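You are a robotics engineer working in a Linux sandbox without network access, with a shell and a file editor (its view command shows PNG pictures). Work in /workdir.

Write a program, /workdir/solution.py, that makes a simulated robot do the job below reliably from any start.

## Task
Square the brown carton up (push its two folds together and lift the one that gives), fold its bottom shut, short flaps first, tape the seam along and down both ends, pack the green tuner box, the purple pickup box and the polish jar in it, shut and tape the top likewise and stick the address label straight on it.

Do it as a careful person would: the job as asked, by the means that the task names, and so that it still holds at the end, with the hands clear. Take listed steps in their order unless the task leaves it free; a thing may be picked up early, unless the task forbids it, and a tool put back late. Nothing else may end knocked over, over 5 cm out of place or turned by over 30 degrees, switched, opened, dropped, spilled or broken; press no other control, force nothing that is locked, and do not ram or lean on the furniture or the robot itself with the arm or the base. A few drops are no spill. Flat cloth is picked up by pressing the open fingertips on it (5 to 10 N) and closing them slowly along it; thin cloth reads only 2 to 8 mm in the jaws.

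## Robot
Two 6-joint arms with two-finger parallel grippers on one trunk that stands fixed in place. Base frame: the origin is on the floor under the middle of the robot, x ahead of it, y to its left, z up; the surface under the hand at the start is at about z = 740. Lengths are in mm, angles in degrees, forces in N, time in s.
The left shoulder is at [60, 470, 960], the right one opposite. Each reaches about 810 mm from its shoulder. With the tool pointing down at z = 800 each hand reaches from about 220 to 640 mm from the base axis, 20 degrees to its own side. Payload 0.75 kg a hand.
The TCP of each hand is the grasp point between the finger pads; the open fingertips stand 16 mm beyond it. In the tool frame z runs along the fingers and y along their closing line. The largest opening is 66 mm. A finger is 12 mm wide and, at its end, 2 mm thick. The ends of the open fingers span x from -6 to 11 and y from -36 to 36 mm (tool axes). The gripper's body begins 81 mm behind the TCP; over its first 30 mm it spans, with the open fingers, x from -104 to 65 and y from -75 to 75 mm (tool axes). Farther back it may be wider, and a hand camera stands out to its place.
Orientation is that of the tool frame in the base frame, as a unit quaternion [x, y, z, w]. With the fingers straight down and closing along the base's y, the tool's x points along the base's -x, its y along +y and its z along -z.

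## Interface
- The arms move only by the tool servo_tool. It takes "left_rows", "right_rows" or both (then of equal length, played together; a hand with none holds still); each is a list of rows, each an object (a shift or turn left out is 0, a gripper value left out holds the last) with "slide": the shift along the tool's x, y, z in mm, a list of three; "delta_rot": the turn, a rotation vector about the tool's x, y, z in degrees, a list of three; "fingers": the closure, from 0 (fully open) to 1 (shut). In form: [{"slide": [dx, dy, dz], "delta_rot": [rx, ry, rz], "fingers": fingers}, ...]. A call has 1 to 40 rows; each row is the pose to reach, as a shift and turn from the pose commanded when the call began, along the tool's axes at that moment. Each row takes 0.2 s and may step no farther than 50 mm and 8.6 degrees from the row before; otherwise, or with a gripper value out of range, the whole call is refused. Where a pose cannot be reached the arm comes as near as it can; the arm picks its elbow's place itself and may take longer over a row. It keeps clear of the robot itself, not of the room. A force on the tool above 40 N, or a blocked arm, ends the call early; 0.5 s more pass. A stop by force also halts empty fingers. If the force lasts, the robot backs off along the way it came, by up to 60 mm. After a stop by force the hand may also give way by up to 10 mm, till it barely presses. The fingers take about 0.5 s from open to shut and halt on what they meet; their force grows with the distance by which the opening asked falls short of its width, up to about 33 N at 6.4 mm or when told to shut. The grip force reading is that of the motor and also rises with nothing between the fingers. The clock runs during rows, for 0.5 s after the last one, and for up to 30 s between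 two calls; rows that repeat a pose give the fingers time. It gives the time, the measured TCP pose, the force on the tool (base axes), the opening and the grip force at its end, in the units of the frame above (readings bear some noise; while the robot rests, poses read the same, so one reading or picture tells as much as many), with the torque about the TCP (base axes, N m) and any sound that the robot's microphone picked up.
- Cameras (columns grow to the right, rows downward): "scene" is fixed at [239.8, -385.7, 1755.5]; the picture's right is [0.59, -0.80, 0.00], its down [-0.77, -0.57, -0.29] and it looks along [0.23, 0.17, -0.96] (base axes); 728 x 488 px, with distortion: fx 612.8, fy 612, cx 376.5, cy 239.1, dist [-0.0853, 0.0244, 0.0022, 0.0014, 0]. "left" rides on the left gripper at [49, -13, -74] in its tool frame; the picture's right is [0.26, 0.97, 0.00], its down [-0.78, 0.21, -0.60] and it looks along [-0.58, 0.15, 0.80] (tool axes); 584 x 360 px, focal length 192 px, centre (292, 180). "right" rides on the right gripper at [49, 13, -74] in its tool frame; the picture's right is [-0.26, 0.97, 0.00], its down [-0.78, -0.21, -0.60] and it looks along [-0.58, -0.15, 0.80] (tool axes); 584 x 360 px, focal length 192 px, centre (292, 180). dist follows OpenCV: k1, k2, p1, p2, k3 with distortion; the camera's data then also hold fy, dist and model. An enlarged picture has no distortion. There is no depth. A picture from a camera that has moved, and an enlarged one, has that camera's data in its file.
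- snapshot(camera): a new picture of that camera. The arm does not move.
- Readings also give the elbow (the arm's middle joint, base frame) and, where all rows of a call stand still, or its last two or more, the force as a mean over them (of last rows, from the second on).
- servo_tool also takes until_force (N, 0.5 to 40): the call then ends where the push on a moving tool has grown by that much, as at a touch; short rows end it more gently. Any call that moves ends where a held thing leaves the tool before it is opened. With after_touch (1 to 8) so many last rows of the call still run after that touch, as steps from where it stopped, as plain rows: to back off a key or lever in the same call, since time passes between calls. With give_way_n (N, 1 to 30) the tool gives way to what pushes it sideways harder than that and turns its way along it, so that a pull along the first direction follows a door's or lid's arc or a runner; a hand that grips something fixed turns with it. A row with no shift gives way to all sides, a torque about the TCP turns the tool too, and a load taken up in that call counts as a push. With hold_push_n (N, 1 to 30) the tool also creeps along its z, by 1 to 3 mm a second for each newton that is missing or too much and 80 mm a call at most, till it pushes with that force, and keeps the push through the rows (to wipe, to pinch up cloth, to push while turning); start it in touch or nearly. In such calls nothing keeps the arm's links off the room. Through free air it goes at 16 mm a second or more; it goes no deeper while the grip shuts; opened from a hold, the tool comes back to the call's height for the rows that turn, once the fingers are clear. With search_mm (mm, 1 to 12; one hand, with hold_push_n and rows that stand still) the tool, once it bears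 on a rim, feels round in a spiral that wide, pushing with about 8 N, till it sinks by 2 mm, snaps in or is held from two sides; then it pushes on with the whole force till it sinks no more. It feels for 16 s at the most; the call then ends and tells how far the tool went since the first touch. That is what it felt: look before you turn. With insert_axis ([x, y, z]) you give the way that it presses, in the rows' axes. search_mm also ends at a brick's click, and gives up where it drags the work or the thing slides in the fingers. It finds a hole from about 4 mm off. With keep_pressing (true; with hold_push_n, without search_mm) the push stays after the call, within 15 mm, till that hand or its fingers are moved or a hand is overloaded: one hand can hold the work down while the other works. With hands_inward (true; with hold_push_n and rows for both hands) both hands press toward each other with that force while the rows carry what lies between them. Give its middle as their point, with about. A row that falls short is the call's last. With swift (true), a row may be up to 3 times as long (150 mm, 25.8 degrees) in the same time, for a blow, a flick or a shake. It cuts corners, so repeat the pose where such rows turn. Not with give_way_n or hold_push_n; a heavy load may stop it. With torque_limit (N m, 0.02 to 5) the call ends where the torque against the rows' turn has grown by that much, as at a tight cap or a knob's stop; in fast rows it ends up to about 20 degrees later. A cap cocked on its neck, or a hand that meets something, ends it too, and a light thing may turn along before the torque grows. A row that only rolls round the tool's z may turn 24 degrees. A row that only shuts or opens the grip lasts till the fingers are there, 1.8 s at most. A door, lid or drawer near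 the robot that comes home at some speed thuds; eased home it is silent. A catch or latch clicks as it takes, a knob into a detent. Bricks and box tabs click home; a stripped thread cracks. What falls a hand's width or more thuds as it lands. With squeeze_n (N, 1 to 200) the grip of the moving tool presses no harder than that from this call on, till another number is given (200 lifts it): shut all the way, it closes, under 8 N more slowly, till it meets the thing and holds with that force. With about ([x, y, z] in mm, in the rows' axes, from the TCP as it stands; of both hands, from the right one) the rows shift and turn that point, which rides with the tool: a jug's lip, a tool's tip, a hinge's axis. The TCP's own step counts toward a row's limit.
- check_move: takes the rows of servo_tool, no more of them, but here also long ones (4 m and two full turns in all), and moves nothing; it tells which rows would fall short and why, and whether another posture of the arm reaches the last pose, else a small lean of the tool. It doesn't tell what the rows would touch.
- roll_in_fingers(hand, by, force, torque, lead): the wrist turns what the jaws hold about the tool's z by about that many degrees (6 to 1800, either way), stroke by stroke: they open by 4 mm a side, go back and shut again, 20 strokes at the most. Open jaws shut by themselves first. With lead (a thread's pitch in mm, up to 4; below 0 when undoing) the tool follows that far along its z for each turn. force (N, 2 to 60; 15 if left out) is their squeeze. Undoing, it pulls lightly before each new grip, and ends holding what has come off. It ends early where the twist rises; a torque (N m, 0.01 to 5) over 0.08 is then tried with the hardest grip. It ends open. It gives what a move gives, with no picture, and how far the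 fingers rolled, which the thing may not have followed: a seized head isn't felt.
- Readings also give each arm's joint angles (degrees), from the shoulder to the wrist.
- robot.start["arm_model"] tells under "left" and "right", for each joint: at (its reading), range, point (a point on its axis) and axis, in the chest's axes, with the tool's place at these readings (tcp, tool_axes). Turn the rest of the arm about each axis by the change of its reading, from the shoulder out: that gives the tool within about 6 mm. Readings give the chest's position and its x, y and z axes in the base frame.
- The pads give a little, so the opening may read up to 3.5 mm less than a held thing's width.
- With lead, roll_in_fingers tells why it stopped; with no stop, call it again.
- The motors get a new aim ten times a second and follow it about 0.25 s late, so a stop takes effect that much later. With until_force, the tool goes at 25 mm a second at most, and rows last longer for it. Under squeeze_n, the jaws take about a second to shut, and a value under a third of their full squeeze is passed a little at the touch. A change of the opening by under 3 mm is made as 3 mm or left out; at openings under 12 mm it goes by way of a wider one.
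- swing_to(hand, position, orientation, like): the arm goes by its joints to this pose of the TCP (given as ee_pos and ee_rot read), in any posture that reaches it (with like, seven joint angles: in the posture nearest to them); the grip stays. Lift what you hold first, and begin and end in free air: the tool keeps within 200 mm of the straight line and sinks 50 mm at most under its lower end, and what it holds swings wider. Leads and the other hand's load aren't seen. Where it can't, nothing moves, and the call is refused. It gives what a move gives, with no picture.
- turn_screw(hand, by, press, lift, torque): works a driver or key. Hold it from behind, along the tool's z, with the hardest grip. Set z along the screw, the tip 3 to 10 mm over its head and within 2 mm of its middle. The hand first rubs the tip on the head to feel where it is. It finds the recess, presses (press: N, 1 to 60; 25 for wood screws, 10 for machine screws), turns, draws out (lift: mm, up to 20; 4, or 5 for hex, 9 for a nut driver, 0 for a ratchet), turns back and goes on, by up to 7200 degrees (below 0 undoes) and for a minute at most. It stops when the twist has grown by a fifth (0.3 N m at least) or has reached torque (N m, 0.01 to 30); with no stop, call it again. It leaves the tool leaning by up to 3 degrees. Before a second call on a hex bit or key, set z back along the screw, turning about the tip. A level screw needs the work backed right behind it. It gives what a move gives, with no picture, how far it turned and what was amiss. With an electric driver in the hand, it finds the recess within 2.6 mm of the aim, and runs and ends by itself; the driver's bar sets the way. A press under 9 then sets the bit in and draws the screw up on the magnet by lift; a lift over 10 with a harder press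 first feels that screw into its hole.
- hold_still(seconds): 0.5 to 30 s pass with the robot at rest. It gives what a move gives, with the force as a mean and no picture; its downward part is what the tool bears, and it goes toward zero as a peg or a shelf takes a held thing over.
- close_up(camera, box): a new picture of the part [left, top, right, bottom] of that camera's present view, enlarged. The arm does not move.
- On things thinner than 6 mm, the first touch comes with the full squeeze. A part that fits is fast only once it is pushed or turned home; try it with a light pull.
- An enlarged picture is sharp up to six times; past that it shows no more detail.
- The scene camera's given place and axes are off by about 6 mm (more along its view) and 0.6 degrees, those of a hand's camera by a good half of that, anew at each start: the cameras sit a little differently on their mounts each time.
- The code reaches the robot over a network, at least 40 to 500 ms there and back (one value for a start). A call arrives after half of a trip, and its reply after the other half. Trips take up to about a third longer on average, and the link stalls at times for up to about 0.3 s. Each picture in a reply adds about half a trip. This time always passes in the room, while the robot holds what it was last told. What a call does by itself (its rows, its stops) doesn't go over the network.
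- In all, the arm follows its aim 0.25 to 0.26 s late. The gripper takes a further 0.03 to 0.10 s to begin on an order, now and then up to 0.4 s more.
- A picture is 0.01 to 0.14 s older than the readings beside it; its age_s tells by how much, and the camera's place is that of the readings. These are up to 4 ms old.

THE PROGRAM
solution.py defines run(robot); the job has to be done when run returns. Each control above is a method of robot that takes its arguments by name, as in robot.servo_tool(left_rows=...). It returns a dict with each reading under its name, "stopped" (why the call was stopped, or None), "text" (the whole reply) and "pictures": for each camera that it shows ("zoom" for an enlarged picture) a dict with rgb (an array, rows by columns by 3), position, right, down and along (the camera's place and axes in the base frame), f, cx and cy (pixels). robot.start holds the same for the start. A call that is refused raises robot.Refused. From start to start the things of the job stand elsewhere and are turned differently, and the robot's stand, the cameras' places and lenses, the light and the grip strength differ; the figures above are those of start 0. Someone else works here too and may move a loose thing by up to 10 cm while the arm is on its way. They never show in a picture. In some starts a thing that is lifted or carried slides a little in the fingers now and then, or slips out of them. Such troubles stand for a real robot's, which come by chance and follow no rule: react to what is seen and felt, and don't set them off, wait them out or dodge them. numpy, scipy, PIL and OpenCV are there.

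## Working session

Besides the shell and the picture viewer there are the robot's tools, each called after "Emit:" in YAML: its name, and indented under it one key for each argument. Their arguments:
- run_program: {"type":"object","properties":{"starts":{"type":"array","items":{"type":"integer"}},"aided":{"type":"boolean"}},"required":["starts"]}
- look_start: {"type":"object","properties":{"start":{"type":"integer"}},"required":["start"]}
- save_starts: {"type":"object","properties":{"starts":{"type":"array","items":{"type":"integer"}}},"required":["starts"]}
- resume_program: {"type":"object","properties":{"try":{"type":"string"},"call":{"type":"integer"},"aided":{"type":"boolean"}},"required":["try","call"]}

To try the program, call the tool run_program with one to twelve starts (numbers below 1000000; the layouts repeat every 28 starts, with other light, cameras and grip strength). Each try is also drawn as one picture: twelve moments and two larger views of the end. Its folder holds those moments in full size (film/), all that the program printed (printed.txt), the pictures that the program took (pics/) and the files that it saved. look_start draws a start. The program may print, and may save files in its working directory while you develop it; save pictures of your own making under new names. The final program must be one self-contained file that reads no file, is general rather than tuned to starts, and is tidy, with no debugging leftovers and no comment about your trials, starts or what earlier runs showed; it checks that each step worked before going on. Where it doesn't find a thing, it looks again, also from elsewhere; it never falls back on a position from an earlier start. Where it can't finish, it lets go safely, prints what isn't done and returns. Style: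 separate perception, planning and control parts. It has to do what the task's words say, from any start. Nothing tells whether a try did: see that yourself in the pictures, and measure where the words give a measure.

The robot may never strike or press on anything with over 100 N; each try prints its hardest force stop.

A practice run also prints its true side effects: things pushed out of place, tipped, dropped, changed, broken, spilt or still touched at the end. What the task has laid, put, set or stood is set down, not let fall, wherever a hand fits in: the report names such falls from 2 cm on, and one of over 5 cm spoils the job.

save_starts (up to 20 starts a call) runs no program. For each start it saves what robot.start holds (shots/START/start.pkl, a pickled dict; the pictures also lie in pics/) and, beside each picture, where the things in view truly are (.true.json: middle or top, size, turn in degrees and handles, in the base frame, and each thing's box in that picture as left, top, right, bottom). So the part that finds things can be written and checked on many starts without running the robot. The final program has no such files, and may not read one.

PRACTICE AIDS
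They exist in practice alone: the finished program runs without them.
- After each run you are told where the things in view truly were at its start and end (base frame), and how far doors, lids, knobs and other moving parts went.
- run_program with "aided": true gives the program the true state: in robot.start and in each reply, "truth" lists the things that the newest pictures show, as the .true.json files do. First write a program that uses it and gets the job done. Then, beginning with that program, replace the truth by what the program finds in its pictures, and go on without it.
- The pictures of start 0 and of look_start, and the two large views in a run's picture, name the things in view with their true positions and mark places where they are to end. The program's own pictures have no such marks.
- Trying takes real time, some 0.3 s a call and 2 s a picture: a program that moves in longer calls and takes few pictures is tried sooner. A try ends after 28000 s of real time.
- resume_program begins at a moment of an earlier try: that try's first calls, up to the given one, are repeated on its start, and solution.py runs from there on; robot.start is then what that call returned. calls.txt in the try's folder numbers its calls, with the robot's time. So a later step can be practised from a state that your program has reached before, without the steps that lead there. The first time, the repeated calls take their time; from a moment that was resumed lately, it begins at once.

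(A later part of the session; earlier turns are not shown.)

```bash
cd /workdir; sed -n 420,843p dev/job.py; cat dev/main.py
```

```text
    def fold_right(self, grasp):
        """Bends the pinched right flap in, and pushes it on so far that it stays bent."""
        H = self.carton.hinge('right')
        self.turn_flap('right', H, grasp, [(a, a, CARD, 62) for a in np.linspace(0, 48, 9)] + fold_stages(48, SHORT_FOLD), push={'right': 0 * Z})
        self.rig.move('right', *(shifted(flap_pose(H, grasp, 90, 0, 56, 58), z * Z) for z in (0, 115)), mm=20)
        self.busy.remove('right')
        self.carton.values[6] = 50

    def press_down(self, hand, T, force, most, aside=0 * Z):
        """Takes a hand down to a pose against the flaps' spring, pushing as hard as it takes, and then also aside."""
        rig, arm, more = self.rig, self.rig.arm[hand], 0.0
        rig.move(hand, T, mm=7, push=-force * Z, loose=True)
        while arm.lag[2] < -3.5 and force + more < most:
            more = min(more + 1 - arm.lag[2] / 5, most - force)
            rig.move(hand, T, push=more * aside - (force + more) * Z, loose=True)

    def pin_right(self, pin):
        """The right hand holds the right flap down, which also keeps the corners square."""
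        path = pin_path(self.carton, pin)
        self.travel('right', shifted(path[0], 25 * Z), 1, path)
        self.busy.append('right')
        self.follow_carton()
        path = pin_path(self.carton, pin)
        self.rig.move('right', *path[:2], mm=15, push=0 * Z)
        self.press_down('right', path[2], 7, 20)
        self.carton.values[6] = 100
        self.follow_carton()

    def fold_left(self, grasp):
        """The left hand's inner finger bends the left flap in by its top, then pushes it down near its hinge."""
        rig = self.rig
        self.leave_flap('left')
        self.busy.append('left')
        self.travel('left', shifted(left_push(self.carton.hinge('back'), grasp, -20, 62, 66), 50 * Z), 0, back_flap_path(self.carton, grasp)[1:])
        self.follow_carton()
        H, self.carton.values[4] = self.carton.hinge('back'), 100
        for radius, opening, angles in ((62, 66, np.arange(-20, 66, 5.0)), (39, 40, np.arange(15, 101, 5.0))):
            rig.move('left', left_push(H, grasp, angles[0], 62, 66), mm=15, push=0 * Z)
            rig.move('left', left_push(H, grasp, angles[0], radius, opening), mm=10, fingers=1 - opening / 66)
            forces = [H[:3, :3] @ ry(-a) @ X * -0.7 * crease_torque(a, WIDTH) / radius for a in angles]
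            rig.play({'left': [left_push(H, grasp, a, radius, opening) for a in angles]}, push={'left': forces})
        self.press_down('left', left_push(H, grasp, 100), 7.5, 21, self.carton.frame[:3, :3] @ vec(-0.5, -0.4, 0))
        if rig.arm['left'].push[2] < -11:
            rig.move('left', left_push(H, grasp, 100), push=-9 * Z)

    def fold_back(self, low, pin, high):
        """The left hand bends the back flap over the short ones; the right one takes it over from there and presses it flat."""
        rig, H, pin = self.rig, self.carton.hinge('back'), pin_path(self.carton, pin)
        rig.play({'left': [lever_pose(H, low, turn) for turn in (0, 0, *np.linspace(0, LEVERED, 5))]}, {'left': 1 - 22 / 66}, loose=True)
        rig.play({'left': [low_pinch(H, low, a) for a in (LEVERED, LEVERED, *np.linspace(LEVERED, PINCH_FOLD, 7))]}, {'left': 1},
                 push={'left': -4 * Z}, loose=True)
        rig.move('right', pin[1], shifted(pin[1], 30 * Z - 45 * H[:3, 0]), mm=20, push=0 * Z)
        rig.move('right', high_pinch(H, high, 50, 50) @ pose((0, 0, -55)), fingers=0.35)
        self.carton.values[4:] = 92, 0, 92, 50
        self.follow_carton()
        held, H = H, self.carton.hinge('back')
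        rig.move('right', high_pinch(H, high, 50, 50) @ pose((0, 0, -45)), high_pinch(H, high, 50, 50), mm=12)
        rig.grip('right', 1)
        rows = [(10, 0), (18, 0), (26, 0)] + [(26, back) for back in (5, 10, 17, 25, 35, 47, 60)]
        path = [low_pinch(held, low, PINCH_FOLD - 3, *row) for row in rows]
        path += [shifted(path[-1], x * H[:3, 0]) for x in (10, 20, 30, 40)]
        rig.play({'left': path, 'right': [high_pinch(H, high, 54, 54)]}, {'left': [1 - row[0] / 66 for row in rows]},
                 push={'left': np.zeros((len(path), 3)), 'right': -3 * Z}, loose=True)
        for rows in (FLATTENING + TILTING, SHUTTING):
            self.flatten('right', H, high, rows, 13)
        rig.move('left', shifted(rig.goal('left'), 60 * Z))
        self.busy.remove('left')

    def flatten(self, hand, H, grasp, rows, force):
        """Takes a hand on a long flap through rows of the flap's angle, the hand's turn and the opening, and presses."""
        self.rig.play({hand: [high_pinch(H, grasp, *row) for row in rows]}, {hand: [1 - row[2] / 66 * (row[2] > CARD) for row in rows]},
                      push={hand: [np.interp(row[0], (0, 56, 66, 91), (0, 3, 9, 13)) * -Z for row in rows]}, loose=True)
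        self.press_down(hand, self.rig.goal(hand), force, force + 3)

    def fold_front(self, grasp):
        """The left hand folds the front flap, and ends with a fingertip on either long flap."""
        self.take_flap('left', 'front', lambda: (grasp[:3], front_flap_path(self.carton, grasp)), FROM_THE_END)
        self.flatten('left', self.carton.hinge('front'), grasp, [(a, a, CARD) for a in range(0, 56, 6)] + FLATTENING + STRADDLING, 19)

    def close_flaps(self):
        """Folds the short flaps and then the long ones; the left hand stays on the seam."""
        rig, blocks = self.rig, self.blocks('carton')
        if self.carton.z == Carton.TOP_UP:
            self.watch('left')
            self.spread('right', 'front', self.take_front())
            self.leave_flap('right')
        spot = plan_work(self.carton.z, blocks, self.carton.values[:2])
        there = standing(spot, self.carton.z)
        back, pin = best(BACK_GRASPS, lambda g: back_flap_cost(there, g, blocks), 'fold the back flap', 12), plan_pin(there, blocks)
        hold, way = best(FRONT_GRASPS, lambda g: front_flap_cost(there, g, blocks), 'fold the front flap', 12), plan_high_pinch(there, pin, blocks)
        grasp = self.take_right(spot, arm_blocks('left', posture('left', back_flap_path(there, back)[0]))[2:])
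        self.pull_square(there, back, grasp)
        self.spread('left', 'back', back)
        self.fold_right(grasp)
        self.take_flap('right', 'back', lambda: (best(BACK_HOLDS, lambda g: holding_cost(self.carton, g, blocks), 'hold the carton', 12), ()), FROM_NEAR)
        self.fold_left(back)
        self.leave_flap('right', FROM_NEAR)
        self.pin_right(pin)
        self.fold_back(back, pin, way)
        self.carton.values[[4, 6, 7]] = 90
        self.fold_front(hold)
        self.carton.values[4:] = 90
        rig.move('right', shifted(rig.goal('right'), 70 * Z), push=0 * Z, mm=20)
        self.busy.remove('right')

    def take_gun(self, U):
        """Takes the tape gun up and brings it to the carton's right end."""
        rig, gun, home = self.rig, self.things['tape gun'], None
        for _ in range(TRIES + 2):
            before = gun.frame
            T = plan_gun(before, GUN_GRASP)
            self.travel('right', shifted(T, 110 * Z), 0.2, [T])
            if not locate([self.sight.view('right')], gun, gun.values[:2], 30):
                self.look_for('right', gun, gun.values[:2], 160)
            if gap(before, gun.frame)[0] > 20 or gap(before, gun.frame)[1] > 10:
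                continue
            T, home = gun.frame @ inv(before) @ T, gun.values.copy() if home is None else home
            rig.move('right', shifted(T, 50 * Z), mm=15)
            rig.move('right', T, mm=10)
            rig.grip('right', 1)
            arm, self.on_gun = rig.arm['right'], GUN_GRASP
            arm.load, arm.point = [(3, apply(inv(GUN_GRASP), (-15, -8, 0)), 3 * Z)], apply(inv(GUN_GRASP), ROLLER)
            self.held['right'], self.taken['right'] = apply(inv(GUN_GRASP), GUN), T
            rig.move('right', shifted(T, 110 * Z), mm=10)
            if not self.holds('right', GUN_WIDTH):
                self.put('right', T)
            elif self.carry('right', gun, GUN_WIDTH, gun_pose(U, *GUN_SHOWN[0]), gun_path(U, TAPE_START + TAPE_OVER + TAPE_MIDDLE + TAPE_ALONG)):
                gun.values, gun.z = home, TABLE
                return
        raise Trouble('the tape gun could not be taken up')

    def return_gun(self):
        T = plan_gun(self.things['tape gun'].frame, self.on_gun)
        self.travel('right', shifted(T, 100 * Z), then=[T], without=['tape gun'])
        self.put('right', T, 0.2)

    def see_gun(self, U):
        """Shows the gun to the cameras beside the carton's right end, to learn how it lies in the fingers."""
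        rig = self.rig
        for row in GUN_SHOWN:
            rig.move('right', gun_pose(U, *row, self.on_gun), mm=15)
            views = [self.sight.view('left') if 'left' in self.busy else self.look_at('left', apply(U, (row[0], 0, row[1] + 50)), 420),
                     self.sight.view('scene')]
            for view in views:
                view.hide(self.carton.solids, 3)
            grasp, agreement = fit_gun(views, rig.at('right'), self.on_gun)
            if agreement > 0.35:
                self.on_gun = grasp
                return
        raise Trouble('the tape gun is not to be seen in the hand')

    def heard(self, sound):
        return bool(re.search(r'heard:.*\b' + sound, self.rig.reply['text']))

    def roll(self, U, rows, step=6.0):
        """Takes the roller through some rows."""
        arm, tool = self.rig.arm['right'], pose(-ROLLER) @ self.on_gun
        path, pushes = [arm.goal @ inv(tool)], [arm.push]
        for x, z, lean, along, up in rows:
            T, push = gun_pose(U, x, z, lean, pose(ROLLER)), U[:3, :3] @ vec(along, 0, up)
            n = max(len(line(path[-1], T, step, 4)), int(np.linalg.norm(push - pushes[-1]) / 3) + 1)
            path += [blend(path[-1], T, (i + 1) / n) for i in range(n)]
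            pushes += list(np.linspace(pushes[-1], push, n + 1)[1:])
        self.rig.play({'right': [T @ tool for T in path[1:]]}, push={'right': pushes[1:]}, loose=True)

    def roller(self, U):
        return apply(inv(U) @ self.rig.at('right') @ inv(self.on_gun), ROLLER)

    def feel_wall(self, U, row):
        """Presses the roller on an end wall; gives the seam's frame, set right by where that wall is met."""
        self.roll(U, [row], 4)
        for most in (8, 4):
            off = self.roller(U)[0] - row[0]
            if abs(off) < 5:
                break
            U = shifted(U, np.clip(off, -most, most) * U[:3, 0])
            self.roll(U, [row], 4)
        return U

    def start_tape(self, U):
        """Presses the tape's end on the right end wall, and rolls up that wall."""
        rig = self.rig
        rig.move('right', *gun_path(U, TAPE_START, self.on_gun), mm=15, push=0 * Z)
        rig.trim('right')
        for _ in range(3):
            self.roll(U, [(*TAPE_UP[0][:3], 0, 0)], 4)
            U = self.feel_wall(U, TAPE_UP[0])
            self.roll(U, TAPE_UP[1:], 4)
            if self.heard('rip'):
                return U
            self.roll(U, TAPE_AGAIN)
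            U = shifted(U, 4 * U[:3, 0])
        raise Trouble('the tape would not catch')

    def climb_on(self, U):
        """Takes the roller over the right end's edge, against the tape's pull, and on to the seam's middle."""
        for lift in (0, 7, 14):
            self.roll(shifted(U, lift * Z), TAPE_OVER[:-1])
            self.roll(U, TAPE_OVER[-1:])
            x, _, z = self.roller(U)
            if x > TAPE_OVER[-1][0] - 10 and z > 3:
                return self.roll(U, TAPE_MIDDLE)
        raise Trouble('the tape gun does not get onto the seam')

    def climb_off(self, U):
        """Rolls on till the roller has sunk over the left end's edge; gives the seam's frame, set right by that edge."""
        self.roll(U, TAPE_ALONG[1:], 7)
        x, *rest = TAPE_ALONG[-1]
        top = self.roller(U)[2]
        while self.roller(U)[2] > top - 4.5 and x < 150:
            top, x = max(top, self.roller(U)[2]), x + 4
            self.roll(U, [(x, *rest)])
        U = shifted(U, (self.roller(U)[0] - TAPE_DOWN[0][0]) * U[:3, 0])
        for _ in range(4):
            self.roll(U, TAPE_DOWN[:1], 4)
            if self.roller(U)[2] < TAPE_DOWN[0][1] + 3:
                break
            U = shifted(U, 4 * U[:3, 0])
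        return U

    def end_tape(self, U):
        """Rolls down the left end wall and cuts the tape."""
        for attempt in range(3):
            if attempt:
                U = shifted(U, -4 * U[:3, 0])
                self.roll(U, TAPE_DOWN[1:2], 4)
            U = self.feel_wall(U, TAPE_DOWN[1])
            self.roll(U, TAPE_DOWN[2:], 4)
            if self.heard('rip'):
                break
        for row in TAPE_CUT:
            self.roll(U, [row])
            if self.heard('snap'):
                break
        self.rig.move('right', shifted(self.rig.goal('right'), 25 * U[:3, 0] + 10 * Z), push=0 * Z, mm=8)
        self.rig.move('right', *gun_path(U, TAPE_OFF, self.on_gun), mm=20)
        self.rig.arm['right'].bias[:] = 0

    def steady(self, point, way):
        """The left hand, from the seam or from afar, presses on the back flap beside the gun's way."""
        rig = self.rig
        over, near, on = (reaching(self.carton.seam, np.add(point, d), way) for d in ((20, -10, 25), (0, 0, 6), (0, 0, -2)))
        if 'left' in self.busy:
            rig.move('left', shifted(rig.goal('left'), 10 * Z), push=0 * Z, mm=3)
            rig.move('left', shifted(rig.goal('left'), 10 * Z + 25 * self.carton.seam[:3, 0]), mm=15)
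        else:
            self.travel('left', shifted(over, 40 * Z), 1, [on])
            self.busy.append('left')
        rig.move('left', over, near, fingers=1)
        rig.move('left', on, mm=2, push=-16 * Z)

    def lay_tape(self):
        """Draws a strip from the right end wall to the left one. Where the left hand is on the seam, it stays till the tape holds."""
        rig, U, on_seam = self.rig, self.carton.seam, 'left' in self.busy
        steadying = plan_steadying(self.carton, self.blocks('carton'))
        self.take_gun(U)
        self.see_gun(U)
        if not on_seam:
            self.steady(*steadying)
        self.climb_on(self.start_tape(U))
        if on_seam:
            self.steady(*steadying)
        self.roll(U, TAPE_ALONG[:1])
        self.follow_carton(apply(rig.at('right') @ inv(self.on_gun), ROLL), apply(rig.at('right') @ inv(self.on_gun), STRIP))
        self.end_tape(self.climb_off(self.carton.seam))
        self.busy.remove('left')
        rig.move('left', shifted(rig.goal('left'), 50 * Z), push=0 * Z)
        self.return_gun()

    def tape(self):
        """Tapes the seam, till the cameras see the tape all along it and down both ends."""
        self.watch('right')
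        self.see_carton()
        for _ in range(3):
            self.lay_tape()
            for hand in HANDS:
                self.face(hand, heading(-SIDE[hand] * self.carton.seam[:3, 0]), 32)
            self.see_carton(1.0)
            if tape_is_whole(self.views, self.carton):
                return
            self.slide_back()
        self.flaws.append('the tape was not seen all along a seam and down both of its ends')

    def turn_over(self):
        """Takes the carton between both hands, rolls it over and sets it down on its bottom."""
        rig = self.rig
        for _ in range(TRIES):
            spot, rows, grasps = plan_turning(self.carton, self.blocks('carton'))
            for hand in HANDS:
                path = carrying_path(rows, hand, *grasps[hand])
                self.travel(hand, path[0], 0, path[1:])
            if self.see_carton(1.0):
                break
        start = self.carton.frame @ pose(R=rot(X, 180)) @ BALANCE
        rows = [(blend(start, rows[0][0], min(1, i / 20)) @ inv(rows[0][0]) @ M, a, b) for i, (M, a, b) in enumerate(rows)]
        paths = {h: carrying_path(rows, h, *grasps[h])[1:-1] for h in HANDS}
        inward = {h: np.array([-SIDE[h] * M[:3, 0] for M, _, _ in rows]) for h in HANDS}
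        rig.both(*(shifted(paths[h][0], -16 * inward[h][0]) for h in HANDS), mm=15)
        rig.both(*(paths[h][0] for h in HANDS), mm=4)
        rig.play({h: paths[h][:1] * 4 for h in HANDS}, push={h: SQUEEZE * inward[h][0] for h in HANDS})
        for a, b in ((1, 21), (21, 29), (29, 61), (61, 73)):
            rig.play({h: paths[h][a:b] for h in HANDS}, push={h: SQUEEZE * inward[h][a:b] for h in HANDS}, loose=True)
        for height in (22, 14, 7, 1, -4):
            rig.both(*(shifted(paths[h][-1], height * Z) for h in HANDS), mm=4, loose=True)
            if sum(rig.arm[h].lag[2] for h in HANDS) < -12:
                break
        ends = {h: shifted(rig.goal(h), -rig.arm[h].lag[2] * Z) for h in HANDS}
        rig.both(*(shifted(ends[h], -12 * inward[h][-1]) for h in HANDS), mm=3, push=dict.fromkeys(HANDS, 0 * Z), loose=True)
        rig.both(*(shifted(ends[h], -20 * inward[h][-1] + 45 * Z) for h in HANDS), mm=15)
        self.things['carton'] = standing(spot, Carton.TOP_UP)
        self.watch(*HANDS)
        self.see_carton()

    def set_in(self, thing, grasp, turn):
        """Lowers a held thing into the carton; tells whether it is in there."""
        rig = self.rig
        for _ in range(TRIES):
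            path = packing_path(packed_frame(self.carton, thing.name, turn) @ grasp)
            if not self.carry('right', thing, ITEMS[thing.name][1], path[0], path):
                return self.carton.blocks[0].distance(thing.frame[:3, 3] + 20 * Z) < 0
            if self.see_carton():
                path = packing_path(packed_frame(self.carton, thing.name, turn) @ grasp)
                rig.trim('right')
                through = rig.lower('right', *path[:-1], shifted(path[-1], 16 * Z)) or not self.holds('right', ITEMS[thing.name][1])
                if through:
                    self.put('right', path[-1])
                rig.move('right', path[0], mm=20)
                if through:
                    return True
        raise Trouble('the %s does not go into the carton' % thing.name)

    def pack(self):
        """Takes the things from the platform and sets them in the carton."""
        inside = []
        self.move_to_work()
        for name in PACKING:
            thing = self.things[name]
            self.watch('left')
            for _ in range(TRIES):
                grasp, _, turn = self.pick('right', thing, packings('right', self.carton, name, wall_blocks(self.carton) + inside))
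                if self.set_in(thing, grasp, turn):
                    break
            else:
                raise Trouble('the %s keeps slipping' % name)
            thing.values = None
            inside.append(standing_block(packed_frame(self.carton, name, turn), ITEMS[name]))

    def see_label(self, F):
        return fit_label([self.sight.view(camera) for camera in HANDS + ('scene',)], F)

    def take_label(self):
        """Pinches the label where it stands out from the feeder, peels it off and brings it over the carton; gives how to lay it."""
        rig, feeder = self.rig, self.things['label feeder']
        for attempt in range(TRIES):
            if not locate([self.look_at('left', apply(feeder.frame, ON_FEEDER[:3, 3]), 240)], feeder, feeder.values[:2], 30):
                self.look_for('left', feeder, feeder.values[:2], 160)
            pinch, slope, *laying = plan_label(feeder, self.carton, self.blocks('label feeder', 'carton'))
            path = peeling_path(feeder.frame @ ON_FEEDER, pinch, slope)
            self.travel('left', path[0], 0.55, path)
            off, agreement = self.see_label(feeder.frame @ ON_FEEDER)
            if attempt == 0 and (agreement < 0.4 or np.hypot(*off[:2]) > 8):
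                continue
            rig.move('left', path[1], mm=15)
            rig.trim('left')
            rig.move('left', path[2], mm=6)
            rig.grip('left', 1)
            rig.move('left', *path[3:5], mm=3, loose=True)
            rig.move('left', path[5], mm=10, loose=True)
            self.held['left'] = lattice((-55, 65), (0,), (16, 75))
            path = laying_path(label_place(self.carton, laying[1]), pinch, laying[0])
            self.travel('left', path[0], then=path)
            if self.see_label(feeder.frame @ ON_FEEDER)[1] < 0.5:
                return pinch, *laying
            self.held['left'], rig.arm['left'].bias[:] = None, 0
        raise Trouble('the label could not be peeled off')

    def dab(self, F, way, points):
        """The right hand's fingertips press on a label at points that are each given by x and the jaws' opening."""
        steps = [(x, opening, z, force) for x, opening in points for z, force in ((9, 0), (9, 0), (4, 0), (0, 3), (-1, 8), (-1, 8), (-1, 8), (9, 0))]
        self.rig.play({'right': [reaching(F, (x, 0, z), way) for x, _, z, _ in steps]}, {'right': [1 - s[1] / 66 for s in steps]},
                      push={'right': [-s[3] * Z for s in steps]}, loose=True)

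    def label(self):
        """Lays the label on the carton's top, square to its edges, and presses it on."""
        rig = self.rig
        self.slide_back()
        self.watch('right')
        pinch, slope, shift = self.take_label()
        self.follow_carton()
        F = label_place(self.carton, shift)
        path = laying_path(F, pinch, slope)
        way = plan_dabbing(F, path[4])
        self.travel('right', reaching(F, (50, 0, 110), way), 0)
        rig.move('left', *path[:2], mm=12)
        rig.trim('left')
        rig.move('left', path[1])
        self.see_label(rig.at('left') @ inv(label_pose(pose(), pinch, 0)))
        rig.move('left', *path[2:5], mm=2.5, loose=True)
        rig.move('right', reaching(F, (14, 0, 20), way), mm=15)
        self.dab(F, way, [(14, 58), (14, 30), (14, 0)])
        rig.move('right', reaching(F, (8, 0, 4), way), reaching(F, (8, 0, -1), way), mm=3, push=-8 * Z)
        rig.move('left', shifted(path[4], 5 * Z), fingers=0.82, loose=True)
        rig.move('left', path[5], mm=3, loose=True)
        rig.move('left', path[6], mm=15, loose=True)
        self.held['left'], rig.arm['left'].bias[:] = None, 0
        rig.move('right', reaching(F, (8, 0, 9), way), push=0 * Z)
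        self.dab(F, way, [(0, 0), (0, 30), (0, 58), (-14, 58), (-14, 30), (-14, 0)])
        rig.move('right', reaching(F, (12, 0, 90), way), fingers=0, loose=True)
        self.watch(*HANDS)
        off, agreement = self.see_label(F)
        if agreement < 0.4 or abs(off[5]) > 10:
            raise Trouble('the label is not seen to lie straight on the carton')

    def let_go(self):
        """Puts what is held back where it was taken, opens the hands and lifts them clear."""
        for hand, T in self.taken.items():
            if T is None:
                self.rig.grip(hand, 0.3, push={hand: 0 * Z}, loose=True)
            self.rig.move(hand, shifted(self.rig.goal(hand), 70 * Z), mm=12, push=0 * Z, loose=True)
        for hand, T in self.taken.items():
            if T is not None:
                self.travel(hand, shifted(T, 90 * Z), then=[T])
                self.put(hand, T)
STEPS = [(Job.survey, 'finding the things'), (Job.clear_table, 'making room'), (Job.square_up, 'squaring the carton up'),
         (Job.stand_up, 'standing it up'), (Job.close_flaps, 'folding its bottom shut'), (Job.tape, 'taping its bottom'),
         (Job.turn_over, 'turning it over'), (Job.pack, 'packing'), (Job.close_flaps, 'folding its top shut'),
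         (Job.tape, 'taping its top'), (Job.label, 'sticking the label on')]


def run(robot):
    job = Job(robot)
    for i, (step, _) in enumerate(STEPS):
        try:
            step(job)
        except (Trouble, robot.Refused) as trouble:
            job.flaws.append('%s (%s)' % (', '.join(words for _, words in STEPS[i:]), trouble))
            try:
                job.let_go()
            except (Trouble, robot.Refused) as other:
                job.flaws.append('letting go (%s)' % other)
            break
    print('Not done: ' + '; '.join(job.flaws) if job.flaws else 'The carton is packed, taped and labelled.')
```

```bash
cd /workdir; cat dev/find.py; cat dev/dbg.py
```

```text
def fingertip_parts(_):
    """The ends of the open fingers, in the tool frame."""
    return {'dark': [np.vstack([lattice((-1 - 0.16 * d, 10.4 + 0.223 * d), [k * (33 + w) for w in (0, 0.6 + 0.38 * d)], (15.1 - d,))
                                for d in (0, 36)]) for k in (-1, 1)]}


class Thing:
    """A thing on a level surface: its solids by colour, patches that give it away from above, and how it may be turned.

    A patch is (colour, height, size, middle); values are x, y and the turn of the thing's frame.
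    """

    def __init__(self, name, solids, patches, turns, boxes):
        self.name, self.solids, self.patches, self.turns, self.boxes = name, solids, patches, turns, boxes
        self.values, self.z = None, TABLE

    @property
    def frame(self):
        return place(*self.values, self.z)

    @property
    def blocks(self):
        return [standing_block(self.frame @ foot, size) for size, foot in self.boxes]

    def parts(self, values):
        return {colour: [apply(place(*values, self.z), s) for s in solids] for colour, solids in self.solids.items()}


def packed_thing(name):
    size = ITEMS[name]
    return Thing(name, {name: item_solids(name, pose())}, [(name, size[2] / 2, np.add(size[:2], 6), (0, 0))],
                 (0,) if name == 'polish jar' else range(0, 180, 10), [(size, pose())])


def things_of_the_job():
    flat = carton_solids(lying_frame(0, 0, 0, 2.0), 2.0, (0,) * 4, (0,) * 4)
    things = [Thing('flat carton', {'brown': [s - TABLE * Z for s in flat]}, [('brown', 8, (274, 412), (0, -85))],
                    range(-40, 41, 5), [((274, 414, 14), pose(-85 * Y))]),
              Thing('tape gun', {'red': [HANDLE + 29 * Z], 'brown': [ROLL + 29 * Z]},
                    [('red', 35, (129, 26), (-125, -24)), ('brown', 35, (96, 96), (0, 0))], range(-70, 71, 7),
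                    [((108, 108, 58), pose()), ((140, 26, 48), pose((-124, -23, 0))), ((70, 60, 58), pose((85, -46, 0)))]),
              Thing('label feeder', {'white': [cuboid(LABEL, (-60, 0, FEEDER[2]))]},
                    [('white', FEEDER[2], LABEL[:2], (-60, 0)), ('dark', 50, (110, 120), (10, 0))], range(-60, 61, 8),
                    [(FEEDER, pose()), ((46, 76, 77), pose(-60 * X))]),
              Thing('leaflet', {'white': [apply(EASEL, cuboid((1, 420, 297), (0, 0, 148)))]}, [('white', 0, (30, 400), (15, 0))], range(-21, 22, 3),
                    [((160, 430, 305), EASEL @ pose(75 * X))])]
    return {t.name: t for t in things + [packed_thing(name) for name in ITEMS]}


def search(views, thing, middle, reach, cell=4.0):
    """Where, within reach of the middle, the views best show the thing's patches; and how well, up to 1."""
    half = int(np.ceil(max(np.hypot(*(np.abs(m) + np.divide(s, 2))) for _, _, s, m in thing.patches) / cell)) + 5
    xs, ys = (c + cell * np.arange(-half - int(r / cell), half + int(r / cell) + 1) for c, r in zip(middle, np.broadcast_to(reach, 2)))
    grid = np.dstack(np.meshgrid(xs, ys, indexing='ij'))
    maps = []
    for colour, height, _, _ in thing.patches:
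        points = np.dstack([grid, np.full(grid.shape[:2], thing.z + height)])
        total, weight = np.zeros((2, *grid.shape[:2]), np.float32)
        for view in views:
            px = view.project(points)
            seen = sample(view.hidden, px, 1) == 0
            total += seen * (2 * sample(view.score(colour), px) - 1)
            weight += seen
        maps.append(total / (weight + 0.05))
    local, found = cell * np.dstack(np.meshgrid(*[np.arange(-half, half + 1)] * 2, indexing='ij')), []
    for turn in thing.turns:
        match = 0
        for evidence, (_, _, size, centre) in zip(maps, thing.patches):
            out = (np.abs(local @ rz(turn)[:2, :2] - centre) - np.divide(size, 2)).max(2)
            inside, ring = out < 0, (out > 2) & (out < 18)
            match = match + cv2.matchTemplate(evidence, (inside / inside.sum() - ring / ring.sum()).astype(np.float32), cv2.TM_CCORR)
        i, j = np.unravel_index(np.argmax(match), match.shape)
        found.append((float(match[i, j]) / 2 / len(maps), xs[i + half], ys[j + half], turn))
    quality, *values = max(found)
    return np.array(values, float), quality


def locate(views, thing, middle, reach):
    """Finds a thing near the middle and notes its place; tells whether it did."""
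    values, quality = search(views, thing, middle, reach)
    if quality < 0.22:
        return False
    model = Model(thing.parts, values, (20, 20, 20 if len(thing.turns) > 1 else 0.01), views)
    fit([model], (12, 8, 5, 4, 3, 3))
    if model.agreement < 0.4 or model.seen < 15:
        return False
    thing.values = model.values
    return True


def locate_leaflet(views, leaflet, middle, reach):
    """The leaflet's foot shows its distance and its turn; where it stands along that line is told by its outline."""
    foot, _ = search(views, leaflet, middle, reach)
    models = [Model(leaflet.parts, foot + along * direction(foot[2] + 90), (30, 40, 10), views) for along in (-160, -80, 0, 80, 160)]
    for model in models:
        fit([model], (20, 14, 9, 6, 4, 3))
    model = max(models, key=lambda m: m.seen)
    leaflet.values = model.values if model.seen > 40 else None


def brown_area(views, carton):
    """How much of a carton's outline, in mm², the views show to be brown, less what they show not to be."""
    total = 0.0
    for view in views:
        scale = np.linalg.norm(view.pose()[:3, 3] - carton.frame[:3, 3]) / view.f[0]
        total += scale ** 2 * (2 * view.score('brown') - 1)[(view.cover(carton.solids) > 0) & (view.hidden == 0)].sum()
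    return total


def search_carton(views, guess, reach, turn):
    """The guess, shifted and turned so that it lies on brown in all the views."""
    shifts = lattice(*[np.arange(-reach, reach + 1, 12.0)] * 2, (0,))
    found = []
    for angle in np.arange(-turn, turn + 1, 7.0):
        carton = Carton(guess.values + np.eye(8)[2] * angle, guess.z)
        points = np.vstack([[0.8 * p + 0.2 * s.mean(0) for p in s[[0, 3, 5, 6]]] for s in carton.solids])
        match = 0
        for view in views:
            px = view.project(points + shifts[:, None])
            match = match + np.where(sample(view.hidden, px, 1) > 0, 0.7, sample(view.score('brown'), px)).mean(1)
        for i in np.argsort(-match)[:3]:
            found.append(Carton(carton.values + np.append(shifts[i], np.zeros(5)), guess.z))
    return max(found, key=lambda c: brown_area(views, c))


def fit_carton(views, guess, flaps=3.0):
    """The carton that best matches the views, near a guess whose flaps' angles are known that well; and how well it does."""
    lying = guess.z == Carton.LYING
    model = Model(guess.parts, guess.values, [25, 25, 10, 15 if lying else 4 if guess.z == Carton.BOTTOM_UP else 1, *np.broadcast_to(flaps, 4)], views)
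    fit([model], (20, 14, 9, 6, 4, 3, 3))
    return Carton(model.values, guess.z), model.agreement if model.seen > 40 else 0.0


def fit_gun(views, hand, grasp):
    """How the hand, at this pose, holds the tape gun; and how well the views agree with that."""
    def gun_frame(v):
        return hand @ pose(v[:3], from_rotvec(v[3:])) @ inv(grasp)

    def parts(v):
        return {'red': [apply(gun_frame(v), HANDLE)], 'brown': [apply(gun_frame(v), s) for s in (ROLL, STRIP, ON_ROLLER)]}

    models = [Model(parts, (0, 0, 0, 0, swing, 0), (6, 4, 6, 2, 8, 2), views) for swing in (0, -7, 7)]
    for model in models:
        fit([model], (9, 6, 4, 3, 3))
    model = max(models, key=lambda m: m.seen)
    return inv(gun_frame(model.values)) @ hand, model.agreement if model.seen > 15 else 0.0


def fit_label(views, F):
    """The label's shift and turn from a frame, and how well the views agree with that."""
    model = Model(lambda v: {'white': [apply(F @ pose(v[:3], from_rotvec(v[3:])), cuboid(LABEL))]}, np.zeros(6), (10, 10, 3, 3, 3, 10), views)
    fit([model], (20, 14, 9, 6, 4, 3))
    return model.values, model.agreement if model.seen > 15 else 0.0


def tape_shown(views, points, across, normal):
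    """For some points on a face of the carton: how much warmer in colour than the card beside them they look at best; nan if unseen."""
    shown = np.full(len(points), np.nan)
    for view in views:
        px = view.project(points[:, None] + np.outer((-8, -3, 3, 8, -58, -48, 48, 58), across))
        warmth = sample(view.tones, px) @ (1, -1, 0)
        more = np.minimum(warmth[:, :2].mean(1), warmth[:, 2:4].mean(1)) - np.median(warmth[:, 4:], axis=1)
        facing = unit(view.pose()[:3, 3] - points.mean(0)) @ normal > 0.3
        shown = np.fmax(shown, np.where(facing & ~sample(view.hidden, px, 1).any(1), more, np.nan))
    return shown


def tape_is_whole(views, carton):
    """Whether the views show no bare card on the seam, nor below its ends."""
    U, end = carton.seam, LENGTH / 2 + CARD
    faces = [(lattice(np.linspace(-110, 110, 12), (0,), (SURFACE,)), Z)] + [(lattice((k * end,), (0,), (-10, -18, -26, -34)), k * X) for k in (1, -1)]
    return not any((tape_shown(views, apply(U, points), U[:3, 1], U[:3, :3] @ normal) < 0.1).any() for points, normal in faces)


class Sight:
    """Takes pictures, and learns from the first ones how far the cameras and the joints' readings are off."""

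    def __init__(self, rig):
        self.rig, self.optics = rig, Optics()

    def view(self, camera):
        rig, solids = self.rig, []
        picture = rig.robot.snapshot(camera=camera)['pictures'][camera]
        view = View(camera, picture, rig.arm[camera].read if camera in HANDS else None, self.optics)
        for hand, arm in rig.arm.items():
            solids += [column(hand).corners]
            if hand == camera:
                solids += [apply(arm.at, np.vstack([finger_points(arm.width, k), lattice((-26, 28), [k * (arm.width / 2 + w) for w in (0, 40)], (-36, -64))]))
                           for k in (-1, 1)]
            else:
                solids += [b.corners for b in arm_blocks(hand, arm.q)]
        view.hide_robot(solids)
        if camera in HANDS:
            view.hidden[300:] = 1
        return view

    def calibrate(self, things, views, open_views, reaches):
        """Fits the things' places, the cameras' errors and the joints' offsets together."""
        fingers = Model(fingertip_parts, (), (), [v.from_tool() for v in open_views])
        fit([fingers], (12, 12, 8, 8, 6, 4), self.optics)
        models = [Model(t.parts, t.values, (200, 200, 40), views) for t in things]
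        fit([fingers] + models, reaches, self.optics)
        for thing, model in zip(things, models):
            thing.values = model.values
        for hand, arm in self.rig.arm.items():
            arm.want = arm.want - arm.offset + self.optics.error[hand][:6]
            arm.offset = self.optics.error[hand][:6].copy()
        return models[0].agreement
import pickle, time, sys, builtins, base64, traceback
np.set_printoptions(precision=1, suppress=True, linewidth=200)
_log=open('log.txt','w')
def print(*a,**k):
    builtins.print(*a,**k,file=_log); _log.flush()
def I(v): return ','.join('%d'%round(x) for x in v)
BY_START={}; RESUME=None; STAGES=[]; TRUTH={}; JOB=None; VERBOSE=False
_notes=open('notes.txt','w')
_states=open('states.pkl','wb')
STOPS_SEEN=[]
class Proxy:
    def __init__(s,robot): s._r=robot; s.start=robot.start; s.n=0; s.Refused=getattr(robot,'Refused',KeyError)
    def __getattr__(s,k):
        f=getattr(s._r,k)
        def g(*a,**kw):
            r=f(*a,**kw); s.n+=1
            t=r.get('truth',[]); t=t if isinstance(t,list) else t.get('things',[])
            for x in t: TRUTH[x['name'].replace('brown carton ','').replace(' flap','')]=dict(x,n=s.n)
            if r.get('stopped'):
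                print('   !%d %s'%(s.n,r['stopped'][:230]))
                if 'force' in r['stopped']:
                    STOPS_SEEN.append(s.n)
                    if len([n for n in STOPS_SEEN if n>s.n-12])==2: raise Trouble('dev: force stops')
            for l in r['text'].split('\n'):
                if l.startswith('heard'): (l.replace('rip','').replace('snap','').strip(', ')!='heard:') and print('   ',s.n,l[:60])
                elif k in('servo_tool','swing_to') and l.strip() and not re.match(r'(left|right)(_| joints allow)|t:|chest|stop',l): print('   note',s.n,l[:200])
            return r
        return g
def truth(tag='',fresh=True,cam='scene'):
    n0=JOB.rig.robot.n-(0 if fresh else 6)
    if fresh: JOB.rig.robot.snapshot(camera=cam)
    T={k:t for k,t in TRUTH.items() if t['n']>n0}; g=lambda n: '%d'%T[n]['now'] if n in T else '-'; o=[]
    if 'brown carton' in T: t=T['brown carton']; o.append('C %s y%s t%s'%(I(t['centre']),t.get('yaw'),t.get('tilt')))
    o.append('wall '+(g('right wall') if 'right wall' in T else g('left wall')))
    for e in ('bottom','top'):
        v=[g('%s %s'%(k,e)) for k in ('left','right','front','back')]
        if any(x not in '-0' for x in v): o.append(e[0].upper()+'lrfb '+','.join(v))
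    print('     ~',tag,'; '.join(o))
def show(tag='',*hands):
    rig=JOB.rig; r=rig.reply; s='[%s] #%d t=%.0f'%(tag,rig.robot.n,r['t'])
    for h in hands or HANDS:
        A=rig.arm[h]
        s+=' | %s %s lag %s F %s w %.0f'%(h[0].upper(),I(apply(A.at,(0,0,16))),I(A.lag),I(A.force),A.width)+(' q '+I(A.q) if margin(A.q)<15 or A.q[2]<45 else '')
    print(s)
def zoom(P,half,cam='scene'):
    v=JOB.sight.view(cam); u=v.project(np.asarray(P,float)); T=v.pose(); h=max(30,half*v.f[0]/max(30,(P-T[:3,3])@T[:3,2])); H,W=v.rgb.shape[:2]; h=min(h,H/2); w=h*W/H
    x,y=np.clip(u[0],w,W-w),np.clip(u[1],h,H-h); JOB.rig.robot.close_up(camera=cam,box=[int(x-w),int(y-h),int(x+w),int(y+h)])
TRUE={'tape gun':'red tape gun','flat carton':'brown carton'}
def err(t):
    x=TRUTH.get(TRUE.get(t.name,t.name))
    if x is None or t.values is None: return '?'
    p=np.array(x['centre'][:2],float); y=x['yaw']+(90 if t.name in('flat carton','label feeder') else 0)
    if t.name=='tape gun': p=p+(rz(y)@vec(36,8,0))[:2]
    return I([*(t.values[:2]-p),0 if 'jar' in t.name else wrapped(t.values[2]-y,180)])
_locate=locate
def locate(views,thing,middle,reach):
    ok=_locate(views,thing,middle,reach)
    if not ok or VERBOSE: print('   locate #%d'%JOB.rig.robot.n,thing.name,ok,err(thing))
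    return ok
def dump(name):
    j=JOB; d={k:v for k,v in j.__dict__.items() if k not in('rig','sight','things','views')}
    import io
    st=dict(name=name,n=j.rig.robot.n,arms={h:a.__dict__ for h,a in j.rig.arm.items()},optics=j.sight.optics.__dict__,things={k:(t.values,t.z) for k,t in j.things.items()},job=freeze(d),truth=TRUTH)
    pickle.dump(st,_states); _states.flush()
def freeze(x):
    if isinstance(x,dict): return {k:freeze(v) for k,v in x.items()}
    if isinstance(x,list): return [freeze(v) for v in x]
    if type(x).__name__ in('Block','Carton'): return ('obj',type(x).__name__,x.__dict__)
    return x
def thaw(x):
    if isinstance(x,dict): return {k:thaw(v) for k,v in x.items()}
    if isinstance(x,list): return [thaw(v) for v in x]
    if isinstance(x,tuple) and len(x)==3 and isinstance(x[0],str) and x[0]=='obj':
        o=object.__new__(globals()[x[1]]); o.__dict__.update(x[2]); return o
    return x
def restore(robot,st):
    global JOB
    JOB=j=Job(Proxy(robot))
    if st:
        for h in HANDS: j.rig.arm[h].__dict__.update(st['arms'][h])
        j.sight.optics.__dict__.update(st['optics']); j.__dict__.update(thaw(st['job'])); TRUTH.update(st['truth']); j.rig.robot.n=st['n']
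        for k,(v,z) in st['things'].items(): j.things[k].values,j.things[k].z=v,z
    return j
def run(robot):
    j=restore(robot,pickle.loads(base64.b64decode(RESUME)) if RESUME else None)
    for name in BY_START.get(tuple(robot.start['left_ee_pos']),STAGES):
        t=time.process_time()
        try: (globals()[name](j) if name.startswith('x_') else getattr(j,name)())
        except Exception as e:
            print('FAILED',name,'#%d'%j.rig.robot.n,repr(e),' < '.join('%s:%d'%(f.name,f.lineno) for f in traceback.extract_tb(e.__traceback__)[::-1][:5])); truth('end'); show('end')
            builtins.print('FAILED',name,repr(e))
            if type(robot).__name__=='Mock': raise
            return
        if name=='survey': print('  err',' '.join('%s %s'%(k[:5],err(t)) for k,t in j.things.items() if 'carton' not in k),'carton',true_carton(),'|',j.rig.arm['left'].offset,j.rig.arm['right'].offset)
        truth('%s done #%d t=%.0f cpu %.0f:'%(name,j.rig.robot.n+1,j.rig.reply['t'],time.process_time()-t)); dump(name)
_moves=open('moves.pkl','wb'); _drive=Rig.drive
def _d(self,joints,*a,**k):
    r=_drive(self,joints,*a,**k)
    for h in joints:
        A=self.arm[h]
        if not r['stopped']: pickle.dump(dict(h=h,want=A.want,drag=A.drag,q=A.q,read=A.read,cmd=A.order(A.want,A.drag,A.push),push=A.push,F=A.force,w=A.width,n=self.robot.n,step=joints[h][-1]-joints[h][-2] if len(joints[h])>1 else 0*A.want),_moves); _moves.flush()
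    return r
Rig.drive=_d

def true_carton():
    t=TRUTH.get('brown carton'); c=JOB.carton
    if t is None or t['n']<JOB.rig.robot.n-4: return '?'
    p=np.array(t['centre'],float); yaw=t['yaw']+90
    w=TRUTH.get('right wall') or TRUTH.get('left wall'); a=w['now']
    if c.z!=Carton.LYING: p=p+rz(yaw)@vec(88.5*np.sin(np.radians(a)),-85*np.cos(np.radians(a)),0)*(1 if c.z==Carton.BOTTOM_UP else -1)
    return I([*(c.values[:2]-p[:2]),wrapped(c.values[2]-yaw,180),c.values[3]-a])
_fit_carton=fit_carton; LAST=[]
def fit_carton(*a,**k):
    r=_fit_carton(*a,**k); LAST.append('%.2f'%r[1]); return r
_see=Job.see_carton
def see(self,*a,**k):
    LAST.clear()
    try: return _see(self,*a,**k)
    finally: print('   see #%d'%self.rig.robot.n,*LAST,I(self.carton.values),'err',true_carton())
Job.see_carton=see

def keep(name,views,*extra):
    with open('keep_%s.pkl'%name,'ab') as f: pickle.dump(([{k:(v.__dict__ if k=='optics' else v) for k,v in w.__dict__.items() if k not in('scores','tones')} for w in views],extra),f)
AIDED=lambda: bool(TRUTH)
def wrap(name,after,cls=Job):
    f=getattr(cls,name)
    def g(self,*a,**k):
        r=f(self,*a,**k); after(self,r,*a); return r
    setattr(cls,name,g)
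def fmt(x):
    if isinstance(x,(tuple,list)): return '('+' '.join(fmt(v) for v in x)+')'
    if isinstance(x,dict): return fmt(list(x.values()))
    if isinstance(x,np.ndarray): return I(x[:3,3]) if x.shape==(4,4) else I(x.ravel()[:8])
    return '%.3g'%x if isinstance(x,(float,int)) else str(x)
_best=best
def best(options,cost,what,limit=4.0):
    r=_best(options,cost,what,limit)
    if what not in('look','watch the carton','reach the platform') and sys._getframe(2).f_code.co_name!='cost': print('plan',what[:18],fmt(r)[:70],'%.1f'%cost(r))
    return r
_nearest=nearest
def nearest(hand,T,q):
    r=_nearest(hand,T,q); d=gap(forward(hand,r),T)
    if d[0]>3 or d[1]>2: print('   nearest',hand,I(d),I(r))
    return r
for _n,_h in dict(lift_fold=(),bend_corners=('right',),pull_square=(),fold_right=('right',),pin_right=('right',),fold_left=('left',),fold_back=(),fold_front=('left',),steady=('left',),take_gun=('right',)).items():
    wrap(_n,lambda j,r,*a,n=_n,h=_h:(show(n,*h),AIDED() and truth()))
wrap('put',lambda j,r,h,*a:show('put',h))
wrap('press_down',lambda j,r,h,*a:print('   press',h[0],I(j.rig.arm[h].lag),'%.0f'%-j.rig.arm[h].push[2]))
wrap('follow_carton',lambda j,r,*a:(print('   follow #%d'%j.rig.robot.n,*LAST[-1:],I(j.carton.values),'err',true_carton())))
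def show_gun(j,r,U,*a):
    rig=j.rig; A=rig.arm['right']; g=inv(U)@A.at@inv(j.on_gun)
    print('  gun #%d U%s %s phi %.0f lag %s w %.0f'%(rig.robot.n,I([(U-j.carton.seam)[:3,3]@U[:3,0]]),I(apply(g,ROLLER)),np.degrees(np.arctan2(-g[0,0],-g[2,0])),I(A.lag@U[:3,:3]),A.width),*re.findall('rip|snap',''.join(re.findall('heard:.*',rig.reply['text']))))
wrap('roll',show_gun)
_fit_gun=fit_gun
def fit_gun(views,hand,grasp):
    r=_fit_gun(views,hand,grasp); D=r[0]@inv(grasp); D=inv(r[0])@grasp; print('   gunfit',I(D[:3,3]),I(rotvec(D[:3,:3])),'%.2f'%r[1]); return r
_whole=tape_is_whole
def tape_is_whole(views,c):
    U=c.seam; r=_whole(views,c); J=lambda v:I(np.nan_to_num(100*v,nan=-99))
    print('  TAPE',r,*['%s %s'%(n,J(tape_shown(views,apply(U,lattice((k*123.5,),(0,),np.arange(-4,-70,-8))),U[:3,1],k*U[:3,0]))) for n,k in(('R',-1),('L',1))],'T min',J(tape_shown(views,apply(U,lattice(np.linspace(-114,114,13),(0,),(5.75,))),U[:3,1],Z).min(keepdims=True)))
    keep('tape',views,c.values,c.z)
    if type(JOB.rig.robot._r).__name__!='Mock': zoom(apply(U,(125,0,-20)),90,'left'); zoom(apply(U,(-125,0,-20)),90,'right')
    return r

wrap('see_label',lambda j,r,F:print('   label #%d'%j.rig.robot.n,I(r[0]),'%.2f'%r[1],'at',I(F[:3,3]),'%.0f'%heading(F[:,0]),*[TRUTH.get('address label',{}).get(k) for k in('centre','yaw','tilt')]))
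wrap('label',lambda j,r:type(j.rig.robot._r).__name__!='Mock' and zoom(j.carton.seam[:3,3],130))
wrap('carry',lambda j,r,*a:r or print('  LOST',a[1].name,I(j.lost)))
wrap('lower',lambda g,r,*a:r or show('BLOCKED',a[0]),Rig)
```

```bash
cd /workdir; for s in 1 2 10 18 19 20 44; do echo == $s; grep -E "follow|press|pin_right|fold_left" runs/086_start$s/log.txt | cut -c1-150 | head -24; done
```

```text
== 1
plan press the back fla (-88 -68 180 -10) 0.9
   follow #178 0.93 395,-194,30,87,0,1,51,-1 err -5,0,0,1
   press l 1,-2,2 8
[fold_left] #185 t=345 | L 427,-85,924 lag 1,-2,2 F 1,-1,9 w 40
   follow #192 0.53 395,-194,30,87,100,1,51,-1 err 3,-7,2,-1
   press r 2,0,1 10
   follow #198 0.91 388,-181,28,89,100,1,100,-1 err -5,-1,-2,1
[pin_right] #198 t=356 | R 398,-285,918 lag 2,0,1 F 4,1,16 w 0
   press r 0,0,-3 13
   press r 2,-1,-4 16
   press l 6,-1,0 19
   follow #254 0.87 376,-182,31,87,90,91,90,91 err -5,-1,0,-1
plan press the back fla (-88 -68 180 -10) 0.9
   follow #427 0.90 442,-202,29,92,1,1,50,0 err 2,-4,-1,4
   press l 1,0,-1 8
[fold_left] #434 t=759 | L 472,-88,845 lag 1,0,-1 F 1,0,9 w 40
   follow #441 0.92 442,-203,29,93,100,1,50,0 err 2,-4,-1,5
   press r 2,0,2 7
   follow #446 0.95 443,-204,29,93,100,1,100,0 err 3,-4,-1,5
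[pin_right] #446 t=771 | R 446,-295,835 lag 2,0,2 F 3,1,7 w 0
   press r 2,1,-2 13
   press r 2,-1,-3 13
   press l 7,0,1 19
   follow #500 0.89 431,-211,31,93,90,92,90,92 err 2,-4,0,5
== 2
plan press the back fla (-88 -68 180 -10) 0.9
   follow #177 0.82 396,-190,31,87,2,-1,50,-1 err -2,9,2,1
   press l 1,-4,1 17
[fold_left] #187 t=342 | L 427,-77,925 lag 1,-4,1 F 3,-3,14 w 40
   follow #194 0.80 388,-175,31,88,100,-1,50,-1 err -3,8,1,1
   press r 4,0,5 10
   follow #200 0.88 389,-174,31,88,100,-1,100,-1 err -3,8,1,0
[pin_right] #200 t=353 | R 392,-266,914 lag 4,0,5 F 1,1,9 w 0
   press r 0,0,-2 13
   press r 2,0,-2 13
   press l 6,-3,1 19
   follow #255 0.88 378,-175,30,91,90,92,90,91 err -1,4,1,1
plan press the back fla (-88 -68 180 -10) 0.9
   follow #436 0.87 437,-198,30,90,3,1,50,0 err -2,12,1,-1
   press l 1,-1,-1 8
[fold_left] #443 t=756 | L 468,-85,844 lag 1,-1,-1 F -3,6,10 w 40
   follow #450 0.85 438,-201,30,90,100,1,50,0 err -1,10,1,0
   press r 1,1,0 7
   follow #455 0.95 439,-199,30,90,100,1,100,0 err 0,11,1,-1
[pin_right] #455 t=768 | R 443,-293,836 lag 1,1,0 F 2,1,8 w 0
   press r 0,1,-2 13
   press r 1,0,-1 13
   press l 8,-2,2 19
   follow #510 0.89 426,-208,32,90,90,92,90,92 err 0,9,1,-1
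== 10
plan press the back fla (-88 -68 180 -10) 0.9
   follow #179 0.86 398,-193,31,87,-1,-1,49,0 err -2,3,2,1
   press l 2,-5,11 15
[fold_left] #189 t=370 | L 426,-79,915 lag 2,-5,11 F 2,-3,13 w 40
   follow #196 0.83 380,-179,28,88,100,-1,49,0 err -4,1,0,1
   press r 4,-1,1 7
   follow #201 0.89 382,-178,28,89,100,-1,100,0 err -3,1,0,1
[pin_right] #201 t=380 | R 380,-270,918 lag 4,-1,1 F 1,0,9 w 0
   press r 5,4,12 13
   press r 5,2,4 13
   press l 17,-1,15 19
== 18
plan press the back fla (-88 -68 180 -10) 0.9
   follow #178 0.83 393,-212,30,86,1,1,50,0 err -3,1,0,0
   press l 0,-2,3 8
[fold_left] #185 t=349 | L 427,-103,923 lag 0,-2,3 F -3,2,8 w 40
   follow #192 0.49 393,-212,30,86,100,1,50,0 err -8,1,-3,-2
   press r 1,2,0 7
   follow #197 0.96 398,-205,36,88,100,1,100,0 err -1,0,0,0
[pin_right] #197 t=361 | R 398,-306,919 lag 1,2,0 F 4,2,10 w 0
   press r 1,1,0 13
   press r 1,1,0 13
   press l 4,-2,1 19
   follow #252 0.92 383,-208,35,89,90,91,90,91 err -2,-1,0,0
== 19
plan press the back fla (-88 -68 180 -10) 0.9
   follow #175 0.83 394,-193,29,87,0,-1,50,1 err 1,1,0,0
   press l 2,-2,6 8
[fold_left] #182 t=347 | L 427,-84,920 lag 2,-2,6 F -1,3,7 w 40
   follow #189 0.57 394,-193,29,87,100,-1,50,1 err 3,-3,-1,-1
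   press r 1,0,1 7
   follow #194 0.79 394,-184,31,88,100,-1,100,1 err 1,1,0,0
[pin_right] #194 t=357 | R 398,-285,918 lag 1,0,1 F 2,1,9 w 0
   press r 0,1,-3 13
   press r 2,1,-3 13
   press l 6,-1,-1 19
   follow #248 0.00 386,-186,34,89,90,91,90,91 err 80,-181,11,1
== 20
plan press the back fla (-88 -68 180 -10) 0.9
   follow #178 0.88 396,-194,31,87,-1,-2,49,0 err 6,2,1,0
   press l 0,-3,2 8
[fold_left] #185 t=341 | L 427,-83,924 lag 0,-3,2 F -1,2,9 w 40
   follow #192 0.52 396,-194,31,87,100,-2,49,0 err 10,0,-1,-1
   press r 1,0,0 7
   follow #197 0.95 392,-190,32,88,100,-2,100,0 err 7,2,1,0
[pin_right] #197 t=351 | R 403,-286,920 lag 1,0,0 F 3,1,10 w 0
   press r 0,-1,-1 13
   press r 2,0,-1 13
   press l 3,-4,0 19
   follow #256 0.91 375,-199,28,90,90,89,90,90 err 6,1,1,1
== 44
plan press the back fla (-88 -68 180 -10) 0.9
   follow #203 0.92 414,-212,30,88,-3,1,49,0 err 2,3,0,2
   press l 3,-5,12 19
[fold_left] #214 t=388 | L 442,-96,914 lag 3,-5,12 F 9,-11,20 w 40
   follow #221 0.39 414,-212,30,88,100,1,49,0 err 9,-6,1,1
   press r 0,1,-2 7
   follow #226 0.77 414,-201,33,88,100,1,100,0 err 3,3,1,1
[pin_right] #226 t=399 | R 421,-304,921 lag 0,1,-2 F 3,0,12 w 0
   press r -1,-2,-2 13
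   press r 0,0,-2 13
   press l 5,-2,0 19
   follow #280 0.91 405,-200,37,89,90,91,90,91 err 2,1,1,0
plan press the back fla (-88 -68 180 -10) 0.9
   follow #455 0.87 439,-201,30,92,1,4,50,0 err 6,1,1,4
   press l 2,0,0 10
[fold_left] #463 t=812 | L 467,-87,843 lag 2,0,0 F -4,4,8 w 40
   follow #470 0.83 441,-203,30,93,100,4,50,0 err 7,-1,1,5
   press r -1,-2,0 7
   follow #475 0.88 441,-202,30,93,100,4,100,0 err 8,0,1,5
[pin_right] #475 t=824 | R 447,-293,837 lag -1,-2,0 F 4,0,8 w 0
   press r -1,-1,-1 13
   press r 0,-2,-1 13
   press l 9,-1,1 19
   follow #530 0.82 431,-213,33,92,90,92,90,92 err 8,0,1,4
```

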